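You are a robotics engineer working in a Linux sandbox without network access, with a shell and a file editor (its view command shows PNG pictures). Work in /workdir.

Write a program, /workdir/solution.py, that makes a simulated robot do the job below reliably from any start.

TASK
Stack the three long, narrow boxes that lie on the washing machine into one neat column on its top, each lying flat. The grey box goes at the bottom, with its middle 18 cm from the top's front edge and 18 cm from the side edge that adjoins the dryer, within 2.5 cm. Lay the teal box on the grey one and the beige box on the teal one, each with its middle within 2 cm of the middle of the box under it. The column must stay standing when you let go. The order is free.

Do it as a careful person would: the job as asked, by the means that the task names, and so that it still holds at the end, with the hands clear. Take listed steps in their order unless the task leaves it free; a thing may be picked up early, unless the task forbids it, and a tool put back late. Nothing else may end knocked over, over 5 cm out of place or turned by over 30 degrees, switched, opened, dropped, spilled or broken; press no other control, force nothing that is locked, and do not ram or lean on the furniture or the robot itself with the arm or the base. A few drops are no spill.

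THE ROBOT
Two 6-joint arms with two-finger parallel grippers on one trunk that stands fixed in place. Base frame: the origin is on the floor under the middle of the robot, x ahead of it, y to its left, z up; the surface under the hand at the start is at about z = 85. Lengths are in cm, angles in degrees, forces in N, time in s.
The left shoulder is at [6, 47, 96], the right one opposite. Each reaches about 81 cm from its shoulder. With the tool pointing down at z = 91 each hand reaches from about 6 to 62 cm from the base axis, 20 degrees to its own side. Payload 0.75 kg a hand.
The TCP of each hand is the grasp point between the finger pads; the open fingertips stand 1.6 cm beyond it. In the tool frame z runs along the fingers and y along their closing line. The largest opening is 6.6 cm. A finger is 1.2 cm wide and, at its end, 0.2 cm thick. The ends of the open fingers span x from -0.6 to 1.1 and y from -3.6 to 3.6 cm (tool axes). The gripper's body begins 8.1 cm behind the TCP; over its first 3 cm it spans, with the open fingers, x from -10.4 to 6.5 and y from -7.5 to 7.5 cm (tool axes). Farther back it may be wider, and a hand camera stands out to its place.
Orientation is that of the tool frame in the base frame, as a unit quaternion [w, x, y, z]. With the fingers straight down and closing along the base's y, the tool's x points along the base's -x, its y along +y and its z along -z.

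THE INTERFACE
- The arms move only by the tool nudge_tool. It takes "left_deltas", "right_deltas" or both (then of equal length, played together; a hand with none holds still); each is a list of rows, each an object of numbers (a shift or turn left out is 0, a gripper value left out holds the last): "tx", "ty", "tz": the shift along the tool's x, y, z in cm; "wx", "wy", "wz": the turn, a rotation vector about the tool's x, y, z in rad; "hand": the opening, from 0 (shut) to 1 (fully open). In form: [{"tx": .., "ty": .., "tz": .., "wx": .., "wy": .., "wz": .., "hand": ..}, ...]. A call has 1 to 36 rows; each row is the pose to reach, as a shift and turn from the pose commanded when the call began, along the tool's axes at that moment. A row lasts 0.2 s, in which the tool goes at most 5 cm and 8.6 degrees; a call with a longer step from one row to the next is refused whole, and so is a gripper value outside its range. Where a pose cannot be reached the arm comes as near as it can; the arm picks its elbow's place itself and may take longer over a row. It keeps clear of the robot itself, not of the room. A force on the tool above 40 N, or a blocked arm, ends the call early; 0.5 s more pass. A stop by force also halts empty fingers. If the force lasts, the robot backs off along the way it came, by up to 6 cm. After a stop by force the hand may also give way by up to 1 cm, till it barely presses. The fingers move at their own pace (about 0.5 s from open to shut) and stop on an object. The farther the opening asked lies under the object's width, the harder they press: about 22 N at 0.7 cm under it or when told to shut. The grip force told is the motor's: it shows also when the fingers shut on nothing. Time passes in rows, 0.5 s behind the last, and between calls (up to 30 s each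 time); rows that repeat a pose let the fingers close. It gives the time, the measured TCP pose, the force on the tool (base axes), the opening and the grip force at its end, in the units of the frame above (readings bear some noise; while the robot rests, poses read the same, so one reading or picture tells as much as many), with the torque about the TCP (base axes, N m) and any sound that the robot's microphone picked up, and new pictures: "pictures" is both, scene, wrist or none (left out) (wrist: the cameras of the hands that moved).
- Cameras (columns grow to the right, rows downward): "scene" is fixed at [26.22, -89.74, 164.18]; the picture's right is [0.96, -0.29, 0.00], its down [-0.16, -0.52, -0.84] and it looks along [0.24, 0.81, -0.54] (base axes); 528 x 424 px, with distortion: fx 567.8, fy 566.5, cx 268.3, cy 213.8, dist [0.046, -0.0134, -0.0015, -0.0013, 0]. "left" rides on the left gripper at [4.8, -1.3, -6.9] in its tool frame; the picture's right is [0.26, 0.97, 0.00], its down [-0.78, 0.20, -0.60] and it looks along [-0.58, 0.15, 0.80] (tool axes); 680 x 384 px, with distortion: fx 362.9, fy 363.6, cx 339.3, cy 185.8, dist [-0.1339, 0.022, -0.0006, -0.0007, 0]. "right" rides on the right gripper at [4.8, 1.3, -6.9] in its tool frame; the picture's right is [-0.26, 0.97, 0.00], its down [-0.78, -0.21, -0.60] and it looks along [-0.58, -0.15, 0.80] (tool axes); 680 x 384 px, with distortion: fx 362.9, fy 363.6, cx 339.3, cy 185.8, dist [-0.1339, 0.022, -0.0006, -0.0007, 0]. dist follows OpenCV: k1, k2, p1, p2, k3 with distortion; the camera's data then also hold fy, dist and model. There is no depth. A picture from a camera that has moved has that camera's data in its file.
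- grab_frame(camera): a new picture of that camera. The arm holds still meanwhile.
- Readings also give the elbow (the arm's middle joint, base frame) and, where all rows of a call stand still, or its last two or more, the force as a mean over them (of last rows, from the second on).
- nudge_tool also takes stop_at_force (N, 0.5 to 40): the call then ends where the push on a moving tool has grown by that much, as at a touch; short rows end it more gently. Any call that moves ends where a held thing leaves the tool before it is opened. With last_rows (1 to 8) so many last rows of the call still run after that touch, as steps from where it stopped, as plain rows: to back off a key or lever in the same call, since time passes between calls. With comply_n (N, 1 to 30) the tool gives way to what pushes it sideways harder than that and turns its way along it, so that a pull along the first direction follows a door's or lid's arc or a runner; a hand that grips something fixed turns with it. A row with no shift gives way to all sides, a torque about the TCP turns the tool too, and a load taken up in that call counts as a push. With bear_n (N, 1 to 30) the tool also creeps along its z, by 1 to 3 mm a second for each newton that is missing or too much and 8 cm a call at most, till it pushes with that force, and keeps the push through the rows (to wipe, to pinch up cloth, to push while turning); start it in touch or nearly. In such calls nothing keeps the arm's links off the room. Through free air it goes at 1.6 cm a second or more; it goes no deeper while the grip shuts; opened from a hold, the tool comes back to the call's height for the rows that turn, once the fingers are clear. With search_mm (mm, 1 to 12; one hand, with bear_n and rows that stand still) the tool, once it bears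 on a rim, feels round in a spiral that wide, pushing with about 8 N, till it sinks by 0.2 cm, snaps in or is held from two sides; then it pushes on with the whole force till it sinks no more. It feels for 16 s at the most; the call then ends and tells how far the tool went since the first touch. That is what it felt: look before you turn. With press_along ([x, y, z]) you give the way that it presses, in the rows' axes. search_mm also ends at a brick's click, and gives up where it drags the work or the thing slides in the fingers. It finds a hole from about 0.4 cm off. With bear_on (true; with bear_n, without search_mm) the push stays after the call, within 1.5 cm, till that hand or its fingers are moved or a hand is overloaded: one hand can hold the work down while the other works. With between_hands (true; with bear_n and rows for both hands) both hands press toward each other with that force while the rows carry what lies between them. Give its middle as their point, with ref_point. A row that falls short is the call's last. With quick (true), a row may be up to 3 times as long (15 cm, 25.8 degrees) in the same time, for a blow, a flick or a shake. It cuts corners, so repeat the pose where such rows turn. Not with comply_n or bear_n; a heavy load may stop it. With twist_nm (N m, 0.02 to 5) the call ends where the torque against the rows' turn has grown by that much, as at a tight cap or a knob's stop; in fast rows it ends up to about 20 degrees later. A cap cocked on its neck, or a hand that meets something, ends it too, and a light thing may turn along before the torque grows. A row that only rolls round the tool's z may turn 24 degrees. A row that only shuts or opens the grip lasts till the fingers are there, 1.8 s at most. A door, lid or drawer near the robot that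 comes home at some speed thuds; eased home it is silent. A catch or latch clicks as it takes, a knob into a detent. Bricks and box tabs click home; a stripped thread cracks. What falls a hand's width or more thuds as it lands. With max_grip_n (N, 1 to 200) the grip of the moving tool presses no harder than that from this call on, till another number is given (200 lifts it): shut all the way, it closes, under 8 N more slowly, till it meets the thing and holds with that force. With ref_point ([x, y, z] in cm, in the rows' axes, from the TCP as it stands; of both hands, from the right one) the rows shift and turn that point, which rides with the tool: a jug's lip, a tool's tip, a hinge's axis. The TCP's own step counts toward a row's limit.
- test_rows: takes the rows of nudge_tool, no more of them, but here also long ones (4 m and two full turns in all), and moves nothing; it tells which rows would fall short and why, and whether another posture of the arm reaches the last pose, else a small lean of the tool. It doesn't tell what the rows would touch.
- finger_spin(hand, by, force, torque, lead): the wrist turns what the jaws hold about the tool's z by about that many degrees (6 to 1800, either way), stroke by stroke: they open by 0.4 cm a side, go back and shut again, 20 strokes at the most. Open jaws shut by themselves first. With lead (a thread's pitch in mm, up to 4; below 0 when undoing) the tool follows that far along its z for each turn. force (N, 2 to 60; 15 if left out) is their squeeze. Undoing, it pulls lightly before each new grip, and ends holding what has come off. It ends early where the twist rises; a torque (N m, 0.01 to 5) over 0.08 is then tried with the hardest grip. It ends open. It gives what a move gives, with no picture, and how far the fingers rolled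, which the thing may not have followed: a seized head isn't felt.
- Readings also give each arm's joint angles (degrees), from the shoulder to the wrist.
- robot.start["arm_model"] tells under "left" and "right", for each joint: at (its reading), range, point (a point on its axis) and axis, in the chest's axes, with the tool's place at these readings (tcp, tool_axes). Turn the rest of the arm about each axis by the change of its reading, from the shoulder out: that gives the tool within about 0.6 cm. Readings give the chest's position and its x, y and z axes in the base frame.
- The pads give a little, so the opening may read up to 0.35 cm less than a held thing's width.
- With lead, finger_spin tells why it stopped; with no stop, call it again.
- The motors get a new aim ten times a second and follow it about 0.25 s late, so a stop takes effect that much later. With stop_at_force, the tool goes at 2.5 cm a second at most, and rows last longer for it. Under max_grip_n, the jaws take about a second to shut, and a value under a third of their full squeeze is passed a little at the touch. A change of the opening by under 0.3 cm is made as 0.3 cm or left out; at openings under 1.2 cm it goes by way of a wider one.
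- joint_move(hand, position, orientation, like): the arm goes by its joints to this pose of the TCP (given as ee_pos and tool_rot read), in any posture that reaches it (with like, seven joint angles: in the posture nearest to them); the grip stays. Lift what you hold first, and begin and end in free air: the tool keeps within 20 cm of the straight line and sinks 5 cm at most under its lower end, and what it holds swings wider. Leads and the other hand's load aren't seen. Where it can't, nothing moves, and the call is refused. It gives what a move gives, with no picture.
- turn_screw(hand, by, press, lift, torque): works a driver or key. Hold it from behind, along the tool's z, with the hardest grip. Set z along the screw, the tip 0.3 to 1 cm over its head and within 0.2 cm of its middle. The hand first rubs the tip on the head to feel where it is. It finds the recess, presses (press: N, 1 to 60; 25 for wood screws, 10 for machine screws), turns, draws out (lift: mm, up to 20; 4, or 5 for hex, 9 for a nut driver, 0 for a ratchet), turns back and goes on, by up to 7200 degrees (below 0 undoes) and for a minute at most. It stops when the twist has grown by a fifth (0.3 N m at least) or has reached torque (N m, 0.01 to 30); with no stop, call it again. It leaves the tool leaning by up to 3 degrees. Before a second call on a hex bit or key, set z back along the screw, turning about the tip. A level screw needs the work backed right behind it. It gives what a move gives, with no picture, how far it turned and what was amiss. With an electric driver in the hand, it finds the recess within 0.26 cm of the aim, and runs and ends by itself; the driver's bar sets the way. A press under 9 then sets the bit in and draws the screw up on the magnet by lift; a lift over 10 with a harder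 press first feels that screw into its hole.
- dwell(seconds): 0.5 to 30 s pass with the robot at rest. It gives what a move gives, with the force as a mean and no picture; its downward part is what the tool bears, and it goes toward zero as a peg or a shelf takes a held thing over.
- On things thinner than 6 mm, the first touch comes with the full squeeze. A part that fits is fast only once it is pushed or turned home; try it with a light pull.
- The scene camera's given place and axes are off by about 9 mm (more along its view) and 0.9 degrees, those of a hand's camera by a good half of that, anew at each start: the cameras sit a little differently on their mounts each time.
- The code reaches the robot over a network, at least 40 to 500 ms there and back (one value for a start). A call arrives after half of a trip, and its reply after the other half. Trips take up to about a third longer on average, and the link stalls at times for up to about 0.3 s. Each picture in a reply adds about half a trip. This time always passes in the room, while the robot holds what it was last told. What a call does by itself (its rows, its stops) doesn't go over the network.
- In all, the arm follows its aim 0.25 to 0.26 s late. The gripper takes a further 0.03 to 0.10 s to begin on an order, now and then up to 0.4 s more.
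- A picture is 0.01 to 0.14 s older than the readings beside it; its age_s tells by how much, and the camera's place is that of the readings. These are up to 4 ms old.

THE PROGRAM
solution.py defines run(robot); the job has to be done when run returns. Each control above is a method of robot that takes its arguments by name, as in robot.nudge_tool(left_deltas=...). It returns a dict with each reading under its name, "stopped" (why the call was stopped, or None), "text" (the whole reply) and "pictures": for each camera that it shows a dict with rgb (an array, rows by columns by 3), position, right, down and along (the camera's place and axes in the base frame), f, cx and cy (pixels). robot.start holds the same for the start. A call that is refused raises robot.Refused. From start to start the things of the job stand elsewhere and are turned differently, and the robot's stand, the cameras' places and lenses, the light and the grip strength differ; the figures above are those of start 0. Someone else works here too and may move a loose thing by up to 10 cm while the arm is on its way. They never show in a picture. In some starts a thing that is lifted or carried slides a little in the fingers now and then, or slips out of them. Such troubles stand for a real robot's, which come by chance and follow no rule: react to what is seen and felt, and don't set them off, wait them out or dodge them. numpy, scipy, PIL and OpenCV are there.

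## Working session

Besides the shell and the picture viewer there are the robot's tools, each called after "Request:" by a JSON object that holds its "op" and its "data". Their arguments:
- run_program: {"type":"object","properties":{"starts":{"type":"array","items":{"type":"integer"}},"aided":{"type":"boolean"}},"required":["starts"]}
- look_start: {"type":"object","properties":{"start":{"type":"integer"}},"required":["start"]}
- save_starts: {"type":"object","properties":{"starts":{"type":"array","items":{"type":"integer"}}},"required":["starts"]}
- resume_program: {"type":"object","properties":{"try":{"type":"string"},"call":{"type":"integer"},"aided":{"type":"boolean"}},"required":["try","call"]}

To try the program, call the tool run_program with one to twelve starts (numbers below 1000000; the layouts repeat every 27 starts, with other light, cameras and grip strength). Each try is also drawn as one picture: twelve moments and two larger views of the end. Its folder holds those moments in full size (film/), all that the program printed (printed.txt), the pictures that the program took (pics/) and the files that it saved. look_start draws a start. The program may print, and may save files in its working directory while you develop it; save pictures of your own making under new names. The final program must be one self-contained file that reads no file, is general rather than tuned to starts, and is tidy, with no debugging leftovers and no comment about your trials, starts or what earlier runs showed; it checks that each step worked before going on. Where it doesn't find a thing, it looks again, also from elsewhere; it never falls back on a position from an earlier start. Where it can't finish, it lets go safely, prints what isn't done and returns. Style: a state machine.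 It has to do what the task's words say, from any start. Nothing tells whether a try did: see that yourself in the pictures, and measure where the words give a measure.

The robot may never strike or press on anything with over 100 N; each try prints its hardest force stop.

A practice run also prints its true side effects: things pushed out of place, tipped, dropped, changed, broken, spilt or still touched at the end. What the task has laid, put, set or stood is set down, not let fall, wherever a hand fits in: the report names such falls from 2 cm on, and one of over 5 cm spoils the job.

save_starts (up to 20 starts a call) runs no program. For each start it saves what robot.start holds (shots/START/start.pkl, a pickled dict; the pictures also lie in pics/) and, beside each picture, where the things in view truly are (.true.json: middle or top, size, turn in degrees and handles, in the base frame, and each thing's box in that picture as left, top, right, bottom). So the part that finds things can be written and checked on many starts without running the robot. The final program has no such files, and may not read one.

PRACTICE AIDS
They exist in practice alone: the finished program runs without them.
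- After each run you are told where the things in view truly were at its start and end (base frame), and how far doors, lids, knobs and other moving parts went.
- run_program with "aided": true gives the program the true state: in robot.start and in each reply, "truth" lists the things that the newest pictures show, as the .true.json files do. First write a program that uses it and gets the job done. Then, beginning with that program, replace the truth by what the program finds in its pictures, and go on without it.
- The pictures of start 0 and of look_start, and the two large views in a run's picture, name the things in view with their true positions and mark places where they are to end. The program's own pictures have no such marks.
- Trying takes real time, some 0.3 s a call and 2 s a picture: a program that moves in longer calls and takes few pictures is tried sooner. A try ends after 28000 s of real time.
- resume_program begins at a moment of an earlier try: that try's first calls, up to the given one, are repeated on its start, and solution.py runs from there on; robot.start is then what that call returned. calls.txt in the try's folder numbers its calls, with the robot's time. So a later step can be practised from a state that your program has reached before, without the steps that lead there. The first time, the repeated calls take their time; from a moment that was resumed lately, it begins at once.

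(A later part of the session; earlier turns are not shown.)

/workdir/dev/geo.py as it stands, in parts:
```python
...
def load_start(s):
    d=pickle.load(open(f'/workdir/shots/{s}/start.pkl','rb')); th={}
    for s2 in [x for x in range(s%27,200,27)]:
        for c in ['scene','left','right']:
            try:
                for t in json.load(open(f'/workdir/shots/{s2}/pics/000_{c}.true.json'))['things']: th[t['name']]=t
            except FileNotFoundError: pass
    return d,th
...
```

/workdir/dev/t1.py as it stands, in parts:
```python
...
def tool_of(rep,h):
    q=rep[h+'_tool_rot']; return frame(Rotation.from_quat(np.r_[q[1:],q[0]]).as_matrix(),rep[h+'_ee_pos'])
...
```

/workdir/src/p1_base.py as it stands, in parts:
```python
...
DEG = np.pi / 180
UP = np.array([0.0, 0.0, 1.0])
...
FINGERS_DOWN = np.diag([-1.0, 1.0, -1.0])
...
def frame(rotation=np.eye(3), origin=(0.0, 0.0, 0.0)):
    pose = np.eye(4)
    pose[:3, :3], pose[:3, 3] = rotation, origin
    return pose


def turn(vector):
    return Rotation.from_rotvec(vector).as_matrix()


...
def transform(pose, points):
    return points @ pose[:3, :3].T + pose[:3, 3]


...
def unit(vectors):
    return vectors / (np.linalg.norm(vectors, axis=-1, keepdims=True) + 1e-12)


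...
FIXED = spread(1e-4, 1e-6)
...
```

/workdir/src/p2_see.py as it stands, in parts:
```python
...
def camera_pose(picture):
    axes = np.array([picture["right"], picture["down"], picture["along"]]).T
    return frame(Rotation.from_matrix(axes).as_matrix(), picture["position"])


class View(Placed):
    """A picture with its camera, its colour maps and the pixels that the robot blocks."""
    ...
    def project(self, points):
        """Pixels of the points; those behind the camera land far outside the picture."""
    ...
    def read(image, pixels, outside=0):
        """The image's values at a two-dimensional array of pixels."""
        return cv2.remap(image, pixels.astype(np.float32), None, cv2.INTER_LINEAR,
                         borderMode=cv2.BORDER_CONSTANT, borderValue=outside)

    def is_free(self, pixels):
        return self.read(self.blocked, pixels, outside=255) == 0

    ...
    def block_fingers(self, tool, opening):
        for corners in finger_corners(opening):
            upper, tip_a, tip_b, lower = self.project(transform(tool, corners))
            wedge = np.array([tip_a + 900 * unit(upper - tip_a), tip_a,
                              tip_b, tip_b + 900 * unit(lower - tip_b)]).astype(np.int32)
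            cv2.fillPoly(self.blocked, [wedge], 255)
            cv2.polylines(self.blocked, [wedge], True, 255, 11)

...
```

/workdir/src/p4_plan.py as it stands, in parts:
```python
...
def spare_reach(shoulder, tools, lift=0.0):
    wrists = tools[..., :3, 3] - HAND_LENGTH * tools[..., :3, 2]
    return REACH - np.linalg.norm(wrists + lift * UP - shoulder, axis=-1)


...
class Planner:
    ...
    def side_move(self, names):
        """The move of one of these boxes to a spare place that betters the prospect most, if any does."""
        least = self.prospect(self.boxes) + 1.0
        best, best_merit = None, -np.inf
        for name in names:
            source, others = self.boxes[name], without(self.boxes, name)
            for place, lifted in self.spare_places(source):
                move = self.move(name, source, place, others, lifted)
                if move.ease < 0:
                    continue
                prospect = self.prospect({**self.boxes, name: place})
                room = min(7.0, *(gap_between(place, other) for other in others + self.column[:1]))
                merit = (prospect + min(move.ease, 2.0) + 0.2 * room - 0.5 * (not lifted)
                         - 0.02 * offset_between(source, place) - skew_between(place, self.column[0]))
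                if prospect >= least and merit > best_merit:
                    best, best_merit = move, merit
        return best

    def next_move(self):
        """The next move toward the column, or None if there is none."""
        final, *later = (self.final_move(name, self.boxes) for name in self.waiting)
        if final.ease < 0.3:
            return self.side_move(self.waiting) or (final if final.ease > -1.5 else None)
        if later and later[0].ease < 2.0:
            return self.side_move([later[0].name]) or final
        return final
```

```bash
cd /workdir/dev; sed -i 's/least = self.prospect(self.boxes) + 1.0/least = self.prospect(self.boxes) + 1.2/; s/later\[0\].ease < 2.0/later[0].ease < 1.8/; s/merit = (prospect + min(move.ease, 2.0) +/merit = (prospect + 3.0 * np.sqrt(min(move.ease, 2.0)) +/' ../src/p4_plan.py
cat > t4.py <<'E'
from t1 import *
exec(open('../src/p4_plan.py').read())
from itertools import product
SH={'left':np.array([6,47,96.]),'right':np.array([6,-47,96.])}
d,th=load_start(0)
def elbow(sh,W):
    v=W-sh; D=np.linalg.norm(v); u=v/D; n=unit(UP-u*u[2]); a=(30.6**2-30**2+D*D)/(2*D); return sh+a*u+n*np.sqrt(max(30.6**2-a*a,0))
P=np.array([[x,y,z] for x in np.arange(24,86,3.) for y in np.arange(-20,46,3.) for z in [87]]+[[x,y,97] for x in np.arange(28,66,2.) for y in np.arange(-6,16,2.)])
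for h in ['left','right']:
    mount=np.linalg.inv(tool_of(d,h))@camera_pose(d['pictures'][h]); res=[]
    v=View(h,d['pictures'][h],mount,FIXED); v.block_fingers(np.eye(4),6.6)
    for x,y,z,p,yaw in product([8,14,20],np.arange(15,45,6)*(1 if h=='left' else -1),[112,118,124,130],[5,15,25,35],range(-60,61,10)):
        T=frame(turn(yaw*DEG*UP)@turn([0,-p*DEG,0])@FINGERS_DOWN,(x,y,z)); W=transform(T,-20*UP)
        if spare_reach(SH[h],T)<3 or np.linalg.norm((W-SH[h])[:2])<14: continue
        E=elbow(SH[h],W); bend=np.degrees(np.arccos(unit(W-E)@T[:3,2]))
        if bend>118: continue
        v.pose=T@mount; fr=v.is_free(v.project(P)[None])[0]
        res.append((fr.mean(),fr[-209:].mean(),x,y,z,p,yaw,bend,W.round(0),spare_reach(SH[h],T)))
    res.sort(key=lambda r:-r[0])
    for z in [112,118,124,130]:
        for r in [r for r in res if r[4]==z][:4]: print(h,np.round(r[:8],2),r[8],round(r[9]))
E
python3 t4.py
python3 - <<'E'
import sys; sys.path.insert(0,'/workdir/dev')
from geo import *
for s in range(0,40,1):
    d,th=load_start(s); print(s,d['pictures']['scene']['position'],d['left_ee_pos'],d['right_ee_pos'])
E
```

```text
left [  0.86   1.     8.    27.   112.    35.   -40.    92.47] [ -1.  34. 128.] 25
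left [  0.86   1.     8.    15.   112.    35.   -30.    85.46] [ -2.  21. 128.] 18
left [  0.85   0.97   8.    21.   112.    35.   -30.    89.6 ] [ -2.  27. 128.] 21
left [  0.85   0.96   8.    15.   112.    35.   -20.    91.29] [ -3.  19. 128.] 16
left [  0.88   1.     8.    27.   118.    35.   -40.   101.  ] [ -1.  34. 134.] 19
left [  0.87   0.99   8.    21.   118.    35.   -30.    98.76] [ -2.  27. 134.] 16
left [  0.87   0.97   8.    15.   118.    25.   -20.   103.28] [  0.  18. 136.] 10
left [  0.86   0.97   8.    15.   118.    35.   -30.    95.  ] [ -2.  21. 134.] 13
left [  0.88   1.     8.    27.   124.    35.   -40.   109.54] [ -1.  34. 140.] 13
left [  0.87   1.     8.    27.   124.    25.   -40.   112.26] [  2.  32. 142.] 11
left [  0.86   1.     8.    15.   124.    25.   -30.   110.75] [  1.  19. 142.] 6
left [  0.86   0.99   8.    15.   124.    25.   -20.   115.15] [  0.  18. 142.] 5
left [  0.86   1.    14.    27.   130.    25.   -40.   117.42] [  8.  32. 148.] 6
left [  0.83   0.98  14.    21.   130.    25.   -40.   116.42] [  8.  26. 148.] 4
left [  0.81   0.97  20.    27.   130.    25.   -50.   111.94] [ 15.  33. 148.] 5
left [  0.8    0.96   8.    21.   130.    35.   -40.   113.37] [ -1.  28. 146.] 6
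right [  0.9    1.     8.   -27.   112.    15.    50.    93.81] [  5. -31. 131.] 21
right [  0.89   0.98   8.   -27.   112.    15.    40.    95.59] [  4. -30. 131.] 21
right [  0.88   1.     8.   -21.   112.    15.    40.    91.72] [  4. -24. 131.] 18
right [  0.88   1.    20.   -33.   112.    15.    60.    91.58] [ 17. -37. 131.] 22
right [  0.93   1.    14.   -33.   118.     5.    60.   112.54] [ 13. -35. 138.] 16
right [  0.93   1.     8.   -27.   118.     5.    50.   110.71] [  7. -28. 138.] 14
right [  0.93   1.    20.   -39.   118.     5.    60.   113.15] [ 19. -41. 138.] 16
right [  0.91   1.     8.   -21.   118.     5.    40.   109.09] [  7. -22. 138.] 11
right [  0.9    1.     8.   -21.   124.    35.    40.   102.91] [ -1. -28. 140.] 11
right [  0.9    0.99   8.   -15.   124.    35.    40.    99.49] [ -1. -22. 140.] 9
right [  0.9    0.94   8.   -21.   124.    35.    50.    97.86] [  1. -30. 140.] 12
right [  0.89   1.     8.   -27.   124.    15.    50.   115.16] [  5. -31. 143.] 10
right [  0.91   1.     8.   -21.   130.    35.    50.   108.56] [  1. -30. 146.] 6
right [  0.9    0.98   8.   -21.   130.    35.    60.   104.23] [  2. -31. 146.] 7
right [  0.89   0.99   8.   -21.   130.    35.    40.   113.37] [ -1. -28. 146.] 6
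right [  0.88   0.98   8.   -15.   130.    35.    50.   106.37] [  1. -24. 146.] 4
0 [ 26.22 -89.74 164.18] [28.11, 21.59, 113.73] [28.38, -6.01, 107.13]
1 [ 38.75 110.56 159.89] [30.91, 73.76, 107.75] [27.89, -7.96, 109.34]
2 [ 37.59 -32.07 173.  ] [29.26, 20.02, 113.58] [28.62, -4.79, 108.33]
3 [ 30.19  66.21 173.64] [32.17, 26.69, 111.42] [28.75, -3.81, 105.03]
4 [ 36.58 112.65 155.56] [25.74, 77.57, 103.98] [28.42, -5.71, 105.08]
5 [ 15.28 -37.23 209.72] [20.64, 69.55, 112.08] [28.84, -3.01, 104.95]
6 [  3.78 -90.73 213.71] [40.39, 29.96, 105.17] [28.79, -3.57, 104.93]
7 [ 41.81  88.91 156.34] [31.7, 27.35, 111.06] [28.55, -4.81, 105.0]
8 [ 22.48 -57.46 205.99] [30.73, 73.69, 103.94] [33.71, -10.77, 104.99]
9 [ 50.95  82.   161.58] [33.23, 25.51, 109.19] [28.54, -5.04, 104.99]
10 [ 27.08 -83.95 180.03] [37.9, 23.92, 105.15] [28.27, -6.52, 105.04]
11 [ 52.72 111.9  157.8 ] [29.11, 75.13, 103.95] [27.8, -8.09, 105.07]
12 [ 39.1   81.8  159.92] [30.27, 18.43, 111.75] [33.59, -11.17, 105.09]
13 [ 42.49  74.1  163.78] [36.34, 20.74, 105.14] [27.78, -8.3, 105.03]
14 [ 14.28 100.23 213.4 ] [27.69, 76.39, 107.41] [27.84, -8.07, 107.48]
15 [ 23.61 -44.37 157.46] [34.71, 30.2, 108.66] [28.12, -7.08, 105.03]
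16 [ 71.24  91.83 149.15] [33.16, 25.56, 111.01] [28.4, -5.88, 104.99]
17 [ -6.66  80.36 190.17] [39.36, 28.83, 105.2] [28.55, -5.17, 104.99]
18 [ 37.23  73.4  171.04] [35.11, 22.74, 105.2] [28.15, -6.79, 105.04]
19 [ 32.19 -27.45 171.28] [40.03, 41.57, 108.87] [28.98, -1.81, 104.96]
20 [ -3.53  95.19 206.5 ] [25.17, 77.47, 109.63] [28.82, -3.18, 104.91]
21 [ 27.75 107.38 153.53] [19.9, 70.04, 115.63] [28.38, -5.91, 104.96]
22 [ 19.22 -35.66 168.43] [29.86, 19.04, 112.97] [28.08, -7.07, 105.08]
23 [ 28.5  -25.32 177.55] [20.77, 69.53, 114.99] [28.28, -6.38, 105.0]
24 [ 32.39  90.79 179.76] [25.74, 77.67, 106.99] [28.66, -4.28, 104.97]
25 [ 21.12  94.51 193.75] [34.47, 23.68, 107.2] [28.6, -4.64, 105.02]
26 [ 24.15  70.3  167.9 ] [31.5, 27.62, 111.92] [28.33, -6.28, 105.07]
27 [ 27.94 106.   165.53] [28.23, 75.92, 106.14] [33.62, -11.14, 105.06]
28 [ -4.01  71.78 175.84] [30.81, 73.64, 103.64] [33.37, -11.87, 105.07]
29 [ 35.55 -31.6  172.91] [33.76, 24.71, 105.19] [28.28, -6.33, 105.04]
30 [ 22.05 -45.6  155.15] [38.54, 30.9, 109.64] [28.25, -6.4, 105.07]
31 [   0.65 -109.36  190.61] [20.57, 69.52, 111.15] [28.3, -6.35, 105.06]
32 [-27.2   94.52 186.5 ] [25.57, 77.17, 111.02] [28.92, -2.09, 104.97]
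33 [ 30.18 -32.12 171.15] [30.78, 28.32, 117.47] [28.14, -6.99, 104.99]
34 [ 32.61 113.85 207.25] [25.47, 77.22, 108.0] [28.49, -5.44, 107.85]
35 [ 28.7  110.58 157.68] [30.78, 73.74, 107.36] [27.22, -10.02, 110.13]
36 [ 52.96  86.23 156.58] [26.75, 23.34, 116.32] [28.51, -5.22, 104.98]
37 [ 45.93 108.56 164.64] [30.5, 73.94, 103.97] [27.54, -9.16, 108.76]
38 [ 18.46  89.28 173.03] [29.09, 75.1, 103.91] [28.31, -6.25, 105.04]
39 [ 67.41  83.96 156.01] [40.49, 30.34, 105.1] [28.68, -4.29, 105.02]
```

```bash
cd /workdir/dev; cat > t5.py <<'E'
from t1 import *
exec(open('../src/p4_plan.py').read())
from itertools import product
SH={'left':np.array([6,47,96.]),'right':np.array([6,-47,96.])}
d,th=load_start(0)
cams=np.array([load_start(s)[0]['pictures']['scene']['position'] for s in range(40)])
def elbow(sh,W):
    v=W-sh; D=np.linalg.norm(v); u=v/D; n=unit(UP-u*u[2]); a=(30.6**2-30**2+D*D)/(2*D); return sh+a*u+n*np.sqrt(max(30.6**2-a*a,0))
P=np.array([[x,y,z] for x in np.arange(24,86,3.) for y in np.arange(-20,46,3.) for z in [87]]+[[x,y,97] for x in np.arange(28,66,2.) for y in np.arange(-6,16,2.)])
Q=np.array([[x,y,88] for x in np.arange(24,70,3.) for y in np.arange(-16,38,4.)])
def occl(sh,E,W,T):
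    S=np.vstack([np.c_[np.linspace(sh,E,6),[5.5]*6],np.c_[np.linspace(E,W,6),[5]*6],np.c_[transform(T,np.array([[0,0,-14],[0,4.5,-9],[0,-4.5,-9],[0,0,-2],[-8.5,0,-10.5]])),[5,4.5,4.5,4,4]]])
    r=unit(Q[None]-cams[:,None]); o=S[None,None,:,:3]-cams[:,None,None]
    dist=np.linalg.norm(np.cross(o,r[:,:,None]),axis=-1); return (dist<S[:,3]).any(-1).mean(1)
for h in ['left','right']:
    mount=np.linalg.inv(tool_of(d,h))@camera_pose(d['pictures'][h]); res=[]; sg=1 if h=='left' else -1
    v=View(h,d['pictures'][h],mount,FIXED); v.block_fingers(np.eye(4),6.6)
    for x,y,z,p,yaw in product([12,16,20,24],np.arange(18,36,3)*sg,[112,116,120],[0,8,16,24,32],np.arange(20,71,10)*-sg):
        T=frame(turn(yaw*DEG*UP)@turn([0,-p*DEG,0])@FINGERS_DOWN,(x,y,z)); W=transform(T,-20*UP)
        E=elbow(SH[h],W); bend=np.degrees(np.arccos(unit(W-E)@T[:3,2])); back=(E-SH[h])[:2]@unit((W-SH[h])[:2])
        if spare_reach(SH[h],T)<3 or back<-9 or bend>116: continue
        v.pose=T@mount; fr=v.is_free(v.project(P)[None])[0]; oc=occl(SH[h],E,W,T)
        res.append((fr.mean(),fr[-209:].mean(),oc.mean(),oc.max(),x,y,z,p,yaw,bend,back,W.round(0)))
    res.sort(key=lambda r:-r[0]+2*r[2])
    for x in [12,16,20,24]:
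        for r in [r for r in res if r[4]==x][:4]: print(h,' '.join('%.2f'%a for a in r[:4]),r[4:9],'%.0f %.0f'%r[9:11],r[11])
E
python3 t5.py | sed 's/np.int64//g'
```

```text
left 0.84 1.00 0.01 0.30 (12, (18), 120, 32, (-30)) 96 -4 [  3.  23. 137.]
left 0.84 0.98 0.01 0.30 (12, (18), 116, 32, (-30)) 90 -5 [  3.  23. 133.]
left 0.84 0.91 0.01 0.28 (12, (18), 120, 16, (-20)) 108 -0 [  7.  20. 139.]
left 0.83 0.97 0.01 0.28 (12, (18), 112, 32, (-30)) 83 -6 [  3.  23. 129.]
left 0.82 0.97 0.02 0.33 (16, (21), 120, 24, (-40)) 95 -6 [ 10.  26. 138.]
left 0.82 0.97 0.02 0.33 (16, (21), 120, 32, (-40)) 89 -8 [  8.  28. 137.]
left 0.81 0.98 0.01 0.33 (16, (18), 116, 32, (-30)) 85 -5 [  7.  23. 133.]
left 0.81 0.88 0.01 0.29 (16, (18), 120, 8, (-20)) 112 2 [ 13.  19. 140.]
left 0.80 0.96 0.02 0.33 (20, (21), 120, 24, (-40)) 93 -5 [ 14.  26. 138.]
left 0.79 0.97 0.02 0.28 (20, (18), 120, 16, (-40)) 101 0 [ 16.  22. 139.]
left 0.79 0.94 0.02 0.31 (20, (18), 120, 24, (-40)) 92 -3 [ 14.  23. 138.]
left 0.79 0.95 0.02 0.35 (20, (21), 116, 32, (-40)) 78 -9 [ 12.  28. 133.]
left 0.78 0.95 0.03 0.30 (24, (18), 120, 16, (-40)) 100 2 [ 20.  22. 139.]
left 0.77 0.93 0.03 0.30 (24, (18), 120, 8, (-40)) 109 5 [ 22.  20. 140.]
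left 0.78 0.94 0.03 0.32 (24, (21), 120, 8, (-50)) 108 2 [ 22.  23. 140.]
left 0.76 0.90 0.03 0.29 (24, (18), 120, 8, (-50)) 109 5 [ 22.  20. 140.]
right 0.91 1.00 0.00 0.08 (12, (-27), 120, 8, (50)) 111 -8 [ 10. -29. 140.]
right 0.89 1.00 0.00 0.07 (12, (-24), 120, 8, (50)) 110 -5 [ 10. -26. 140.]
right 0.89 1.00 0.00 0.07 (12, (-24), 116, 8, (50)) 102 -7 [ 10. -26. 136.]
right 0.89 1.00 0.00 0.08 (12, (-24), 112, 8, (50)) 95 -8 [ 10. -26. 132.]
right 0.88 1.00 0.01 0.18 (16, (-27), 116, 8, (60)) 102 -9 [ 15. -29. 136.]
right 0.88 1.00 0.01 0.17 (16, (-27), 120, 8, (60)) 110 -7 [ 15. -29. 140.]
right 0.88 0.99 0.01 0.19 (16, (-27), 116, 8, (50)) 103 -8 [ 14. -29. 136.]
right 0.88 0.99 0.01 0.17 (16, (-27), 120, 8, (50)) 110 -7 [ 14. -29. 140.]
right 0.89 1.00 0.02 0.30 (20, (-30), 116, 8, (60)) 103 -9 [ 19. -32. 136.]
right 0.89 1.00 0.03 0.28 (20, (-30), 120, 8, (60)) 110 -7 [ 19. -32. 140.]
right 0.88 0.99 0.03 0.33 (20, (-33), 120, 8, (70)) 112 -9 [ 19. -36. 140.]
right 0.87 1.00 0.02 0.28 (20, (-27), 112, 8, (60)) 94 -8 [ 19. -29. 132.]
right 0.90 1.00 0.03 0.36 (24, (-33), 112, 8, (70)) 96 -9 [ 23. -36. 132.]
right 0.90 1.00 0.04 0.40 (24, (-33), 116, 8, (70)) 103 -8 [ 23. -36. 136.]
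right 0.90 1.00 0.05 0.44 (24, (-33), 120, 8, (70)) 111 -6 [ 23. -36. 140.]
right 0.88 0.99 0.03 0.37 (24, (-30), 112, 8, (70)) 95 -7 [ 23. -33. 132.]
```

```bash
cd /workdir; df -h . | tail -1; ls runs/004_start0 runs/004_start0/pics | head -40; head -20 runs/004_start0/calls.txt; python3 - <<'E'
import pickle,cv2,numpy as np,glob
log=pickle.load(open('runs/004_start0/log.pkl','rb'))
for i,(t,r,_) in enumerate(log[:6]):
    print(i,t,[k for k in r if k not in('text',)],list(r['pictures']))
    for c,p in r['pictures'].items():
        print('   ',c,[f for f in sorted(glob.glob(f'runs/004_start0/pics/*_{c}.png')) if np.array_equal(cv2.imread(f)[:,:,::-1],p['rgb'])])
print(log[2][1]['text'])
E
```

```text
/dev/vda        252G  1.7G   80G   2% /
runs/004_start0:
calls.txt
film
film.png
log.pkl
pics
printed.txt
solution.py

runs/004_start0/pics:
000_left.json
000_left.png
000_right.json
000_right.png
000_scene.json
000_scene.png
001_right.json
001_right.png
001_scene.json
001_scene.png
002_left.json
002_left.png
002_scene.json
002_scene.png
003_left.json
003_left.png
004_left.json
004_left.png
005_left.json
005_left.png
005_scene.json
005_scene.png
012_left.json
012_left.png
013_left.json
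013_left.png
013_scene.json
013_scene.png
014_left.json
014_left.png
1 2.0 s nudge_tool
2 3.7 s nudge_tool
3 6.4 s nudge_tool
4 8.6 s nudge_tool
5 10.5 s nudge_tool
6 12.2 s nudge_tool
7 13.5 s nudge_tool
8 14.8 s nudge_tool
9 16.1 s nudge_tool
10 17.5 s nudge_tool
11 18.8 s nudge_tool
12 20.9 s nudge_tool
13 24.4 s nudge_tool
14 26.7 s nudge_tool
15 30.0 s dwell
16 30.4 s grab_frame
17 32.4 s nudge_tool
18 34.9 s nudge_tool
19 36.6 s nudge_tool
20 37.9 s nudge_tool
0 start ['stopped', 'clock', 'left_ee_pos', 'left_tool_rot', 'left_ft_force', 'left_wrist_torque', 'left_opening', 'left_gripper_force', 'left_joint angles', 'left_elbow', 'right_ee_pos', 'right_tool_rot', 'right_ft_force', 'right_wrist_torque', 'right_opening', 'right_gripper_force', 'right_joint angles', 'right_elbow', 'chest position', 'chest axes', 'truth', 'pictures', 'arm_model'] ['scene', 'right', 'left']
    scene ['runs/004_start0/pics/000_scene.png']
    right ['runs/004_start0/pics/000_right.png']
    left ['runs/004_start0/pics/000_left.png']
1 over ['stopped', 'clock', 'left_ee_pos', 'left_tool_rot', 'left_ft_force', 'left_wrist_torque', 'left_opening', 'left_gripper_force', 'left_joint angles', 'left_elbow', 'right_ee_pos', 'right_tool_rot', 'right_ft_force', 'right_wrist_torque', 'right_opening', 'right_gripper_force', 'right_joint angles', 'right_elbow', "right joints allow a turn about the tool's z of", 'chest position', 'chest axes', 'truth', 'pictures'] ['scene', 'right']
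    scene ['runs/004_start0/pics/001_scene.png']
    right ['runs/004_start0/pics/001_right.png']
2 over ['stopped', 'clock', 'left_ee_pos', 'left_tool_rot', 'left_ft_force', 'left_wrist_torque', 'left_opening', 'left_gripper_force', 'left_joint angles', 'left_elbow', 'right_ee_pos', 'right_tool_rot', 'right_ft_force', 'right_wrist_torque', 'right_opening', 'right_gripper_force', 'right_joint angles', 'right_elbow', "left joints allow a turn about the tool's z of", 'chest position', 'chest axes', 'truth', 'pictures'] ['scene', 'left']
    scene ['runs/004_start0/pics/002_scene.png']
    left ['runs/004_start0/pics/002_left.png']
3 over2 ['stopped', 'clock', 'left_ee_pos', 'left_tool_rot', 'left_ft_force', 'left_wrist_torque', 'left_opening', 'left_gripper_force', 'left_joint angles', 'left_elbow', 'right_ee_pos', 'right_tool_rot', 'right_ft_force', 'right_wrist_torque', 'right_opening', 'right_gripper_force', 'right_joint angles', 'right_elbow', "left joints allow a turn about the tool's z of", 'chest position', 'chest axes', 'truth', 'pictures'] ['left']
    left ['runs/004_start0/pics/003_left.png']
4 hover ['stopped', 'clock', 'left_ee_pos', 'left_tool_rot', 'left_ft_force', 'left_wrist_torque', 'left_opening', 'left_gripper_force', 'left_joint angles', 'left_elbow', 'right_ee_pos', 'right_tool_rot', 'right_ft_force', 'right_wrist_torque', 'right_opening', 'right_gripper_force', 'right_joint angles', 'right_elbow', "left joints allow a turn about the tool's z of", 'chest position', 'chest axes', 'truth', 'pictures'] ['left']
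    left ['runs/004_start0/pics/004_left.png']
5 hover2 ['stopped', 'clock', 'left_ee_pos', 'left_tool_rot', 'left_ft_force', 'left_wrist_torque', 'left_opening', 'left_gripper_force', 'left_joint angles', 'left_elbow', 'right_ee_pos', 'right_tool_rot', 'right_ft_force', 'right_wrist_torque', 'right_opening', 'right_gripper_force', 'right_joint angles', 'right_elbow', "left joints allow a turn about the tool's z of", 'chest position', 'chest axes', 'truth', 'pictures'] ['scene', 'left']
    scene ['runs/004_start0/pics/005_scene.png']
    left ['runs/004_start0/pics/005_left.png']
clock: 3.7
left_ee_pos: [27.26, 21.85, 115.02]
left_tool_rot: [-0.009, 0.001, 1.0, 0.01]
left_ft_force: [0.2, 1.5, -9.7]
left_wrist_torque: [-0.26, -0.22, -0.01]
left_opening: 6.61
left_gripper_force: 0.0
left_joint angles: [49.8, -2.2, 0.0, 75.2, 0.0, 108.6, 49.6]
left_elbow: [9.1, 43.31, 126.19]
right_ee_pos: [25.11, -14.92, 115.64]
right_tool_rot: [-0.002, -0.001, 1.0, -0.004]
right_ft_force: [7.3, 15.0, 8.5]
right_wrist_torque: [0.3, -0.15, -0.05]
right_opening: 6.61
right_gripper_force: 0.1
right_joint angles: [59.2, 6.7, 0.0, 62.7, 0.0, 111.1, 59.1]
right_elbow: [10.81, -38.91, 125.09]
left joints allow a turn about the tool's z of: [220.0, -120.0]
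chest position: [-0.0, 0.01, 96.0]
chest axes: [[1.0, 0.0, 0.0], [0.0, 1.0, 0.0], [0.0, 0.0, 1.0]]
```

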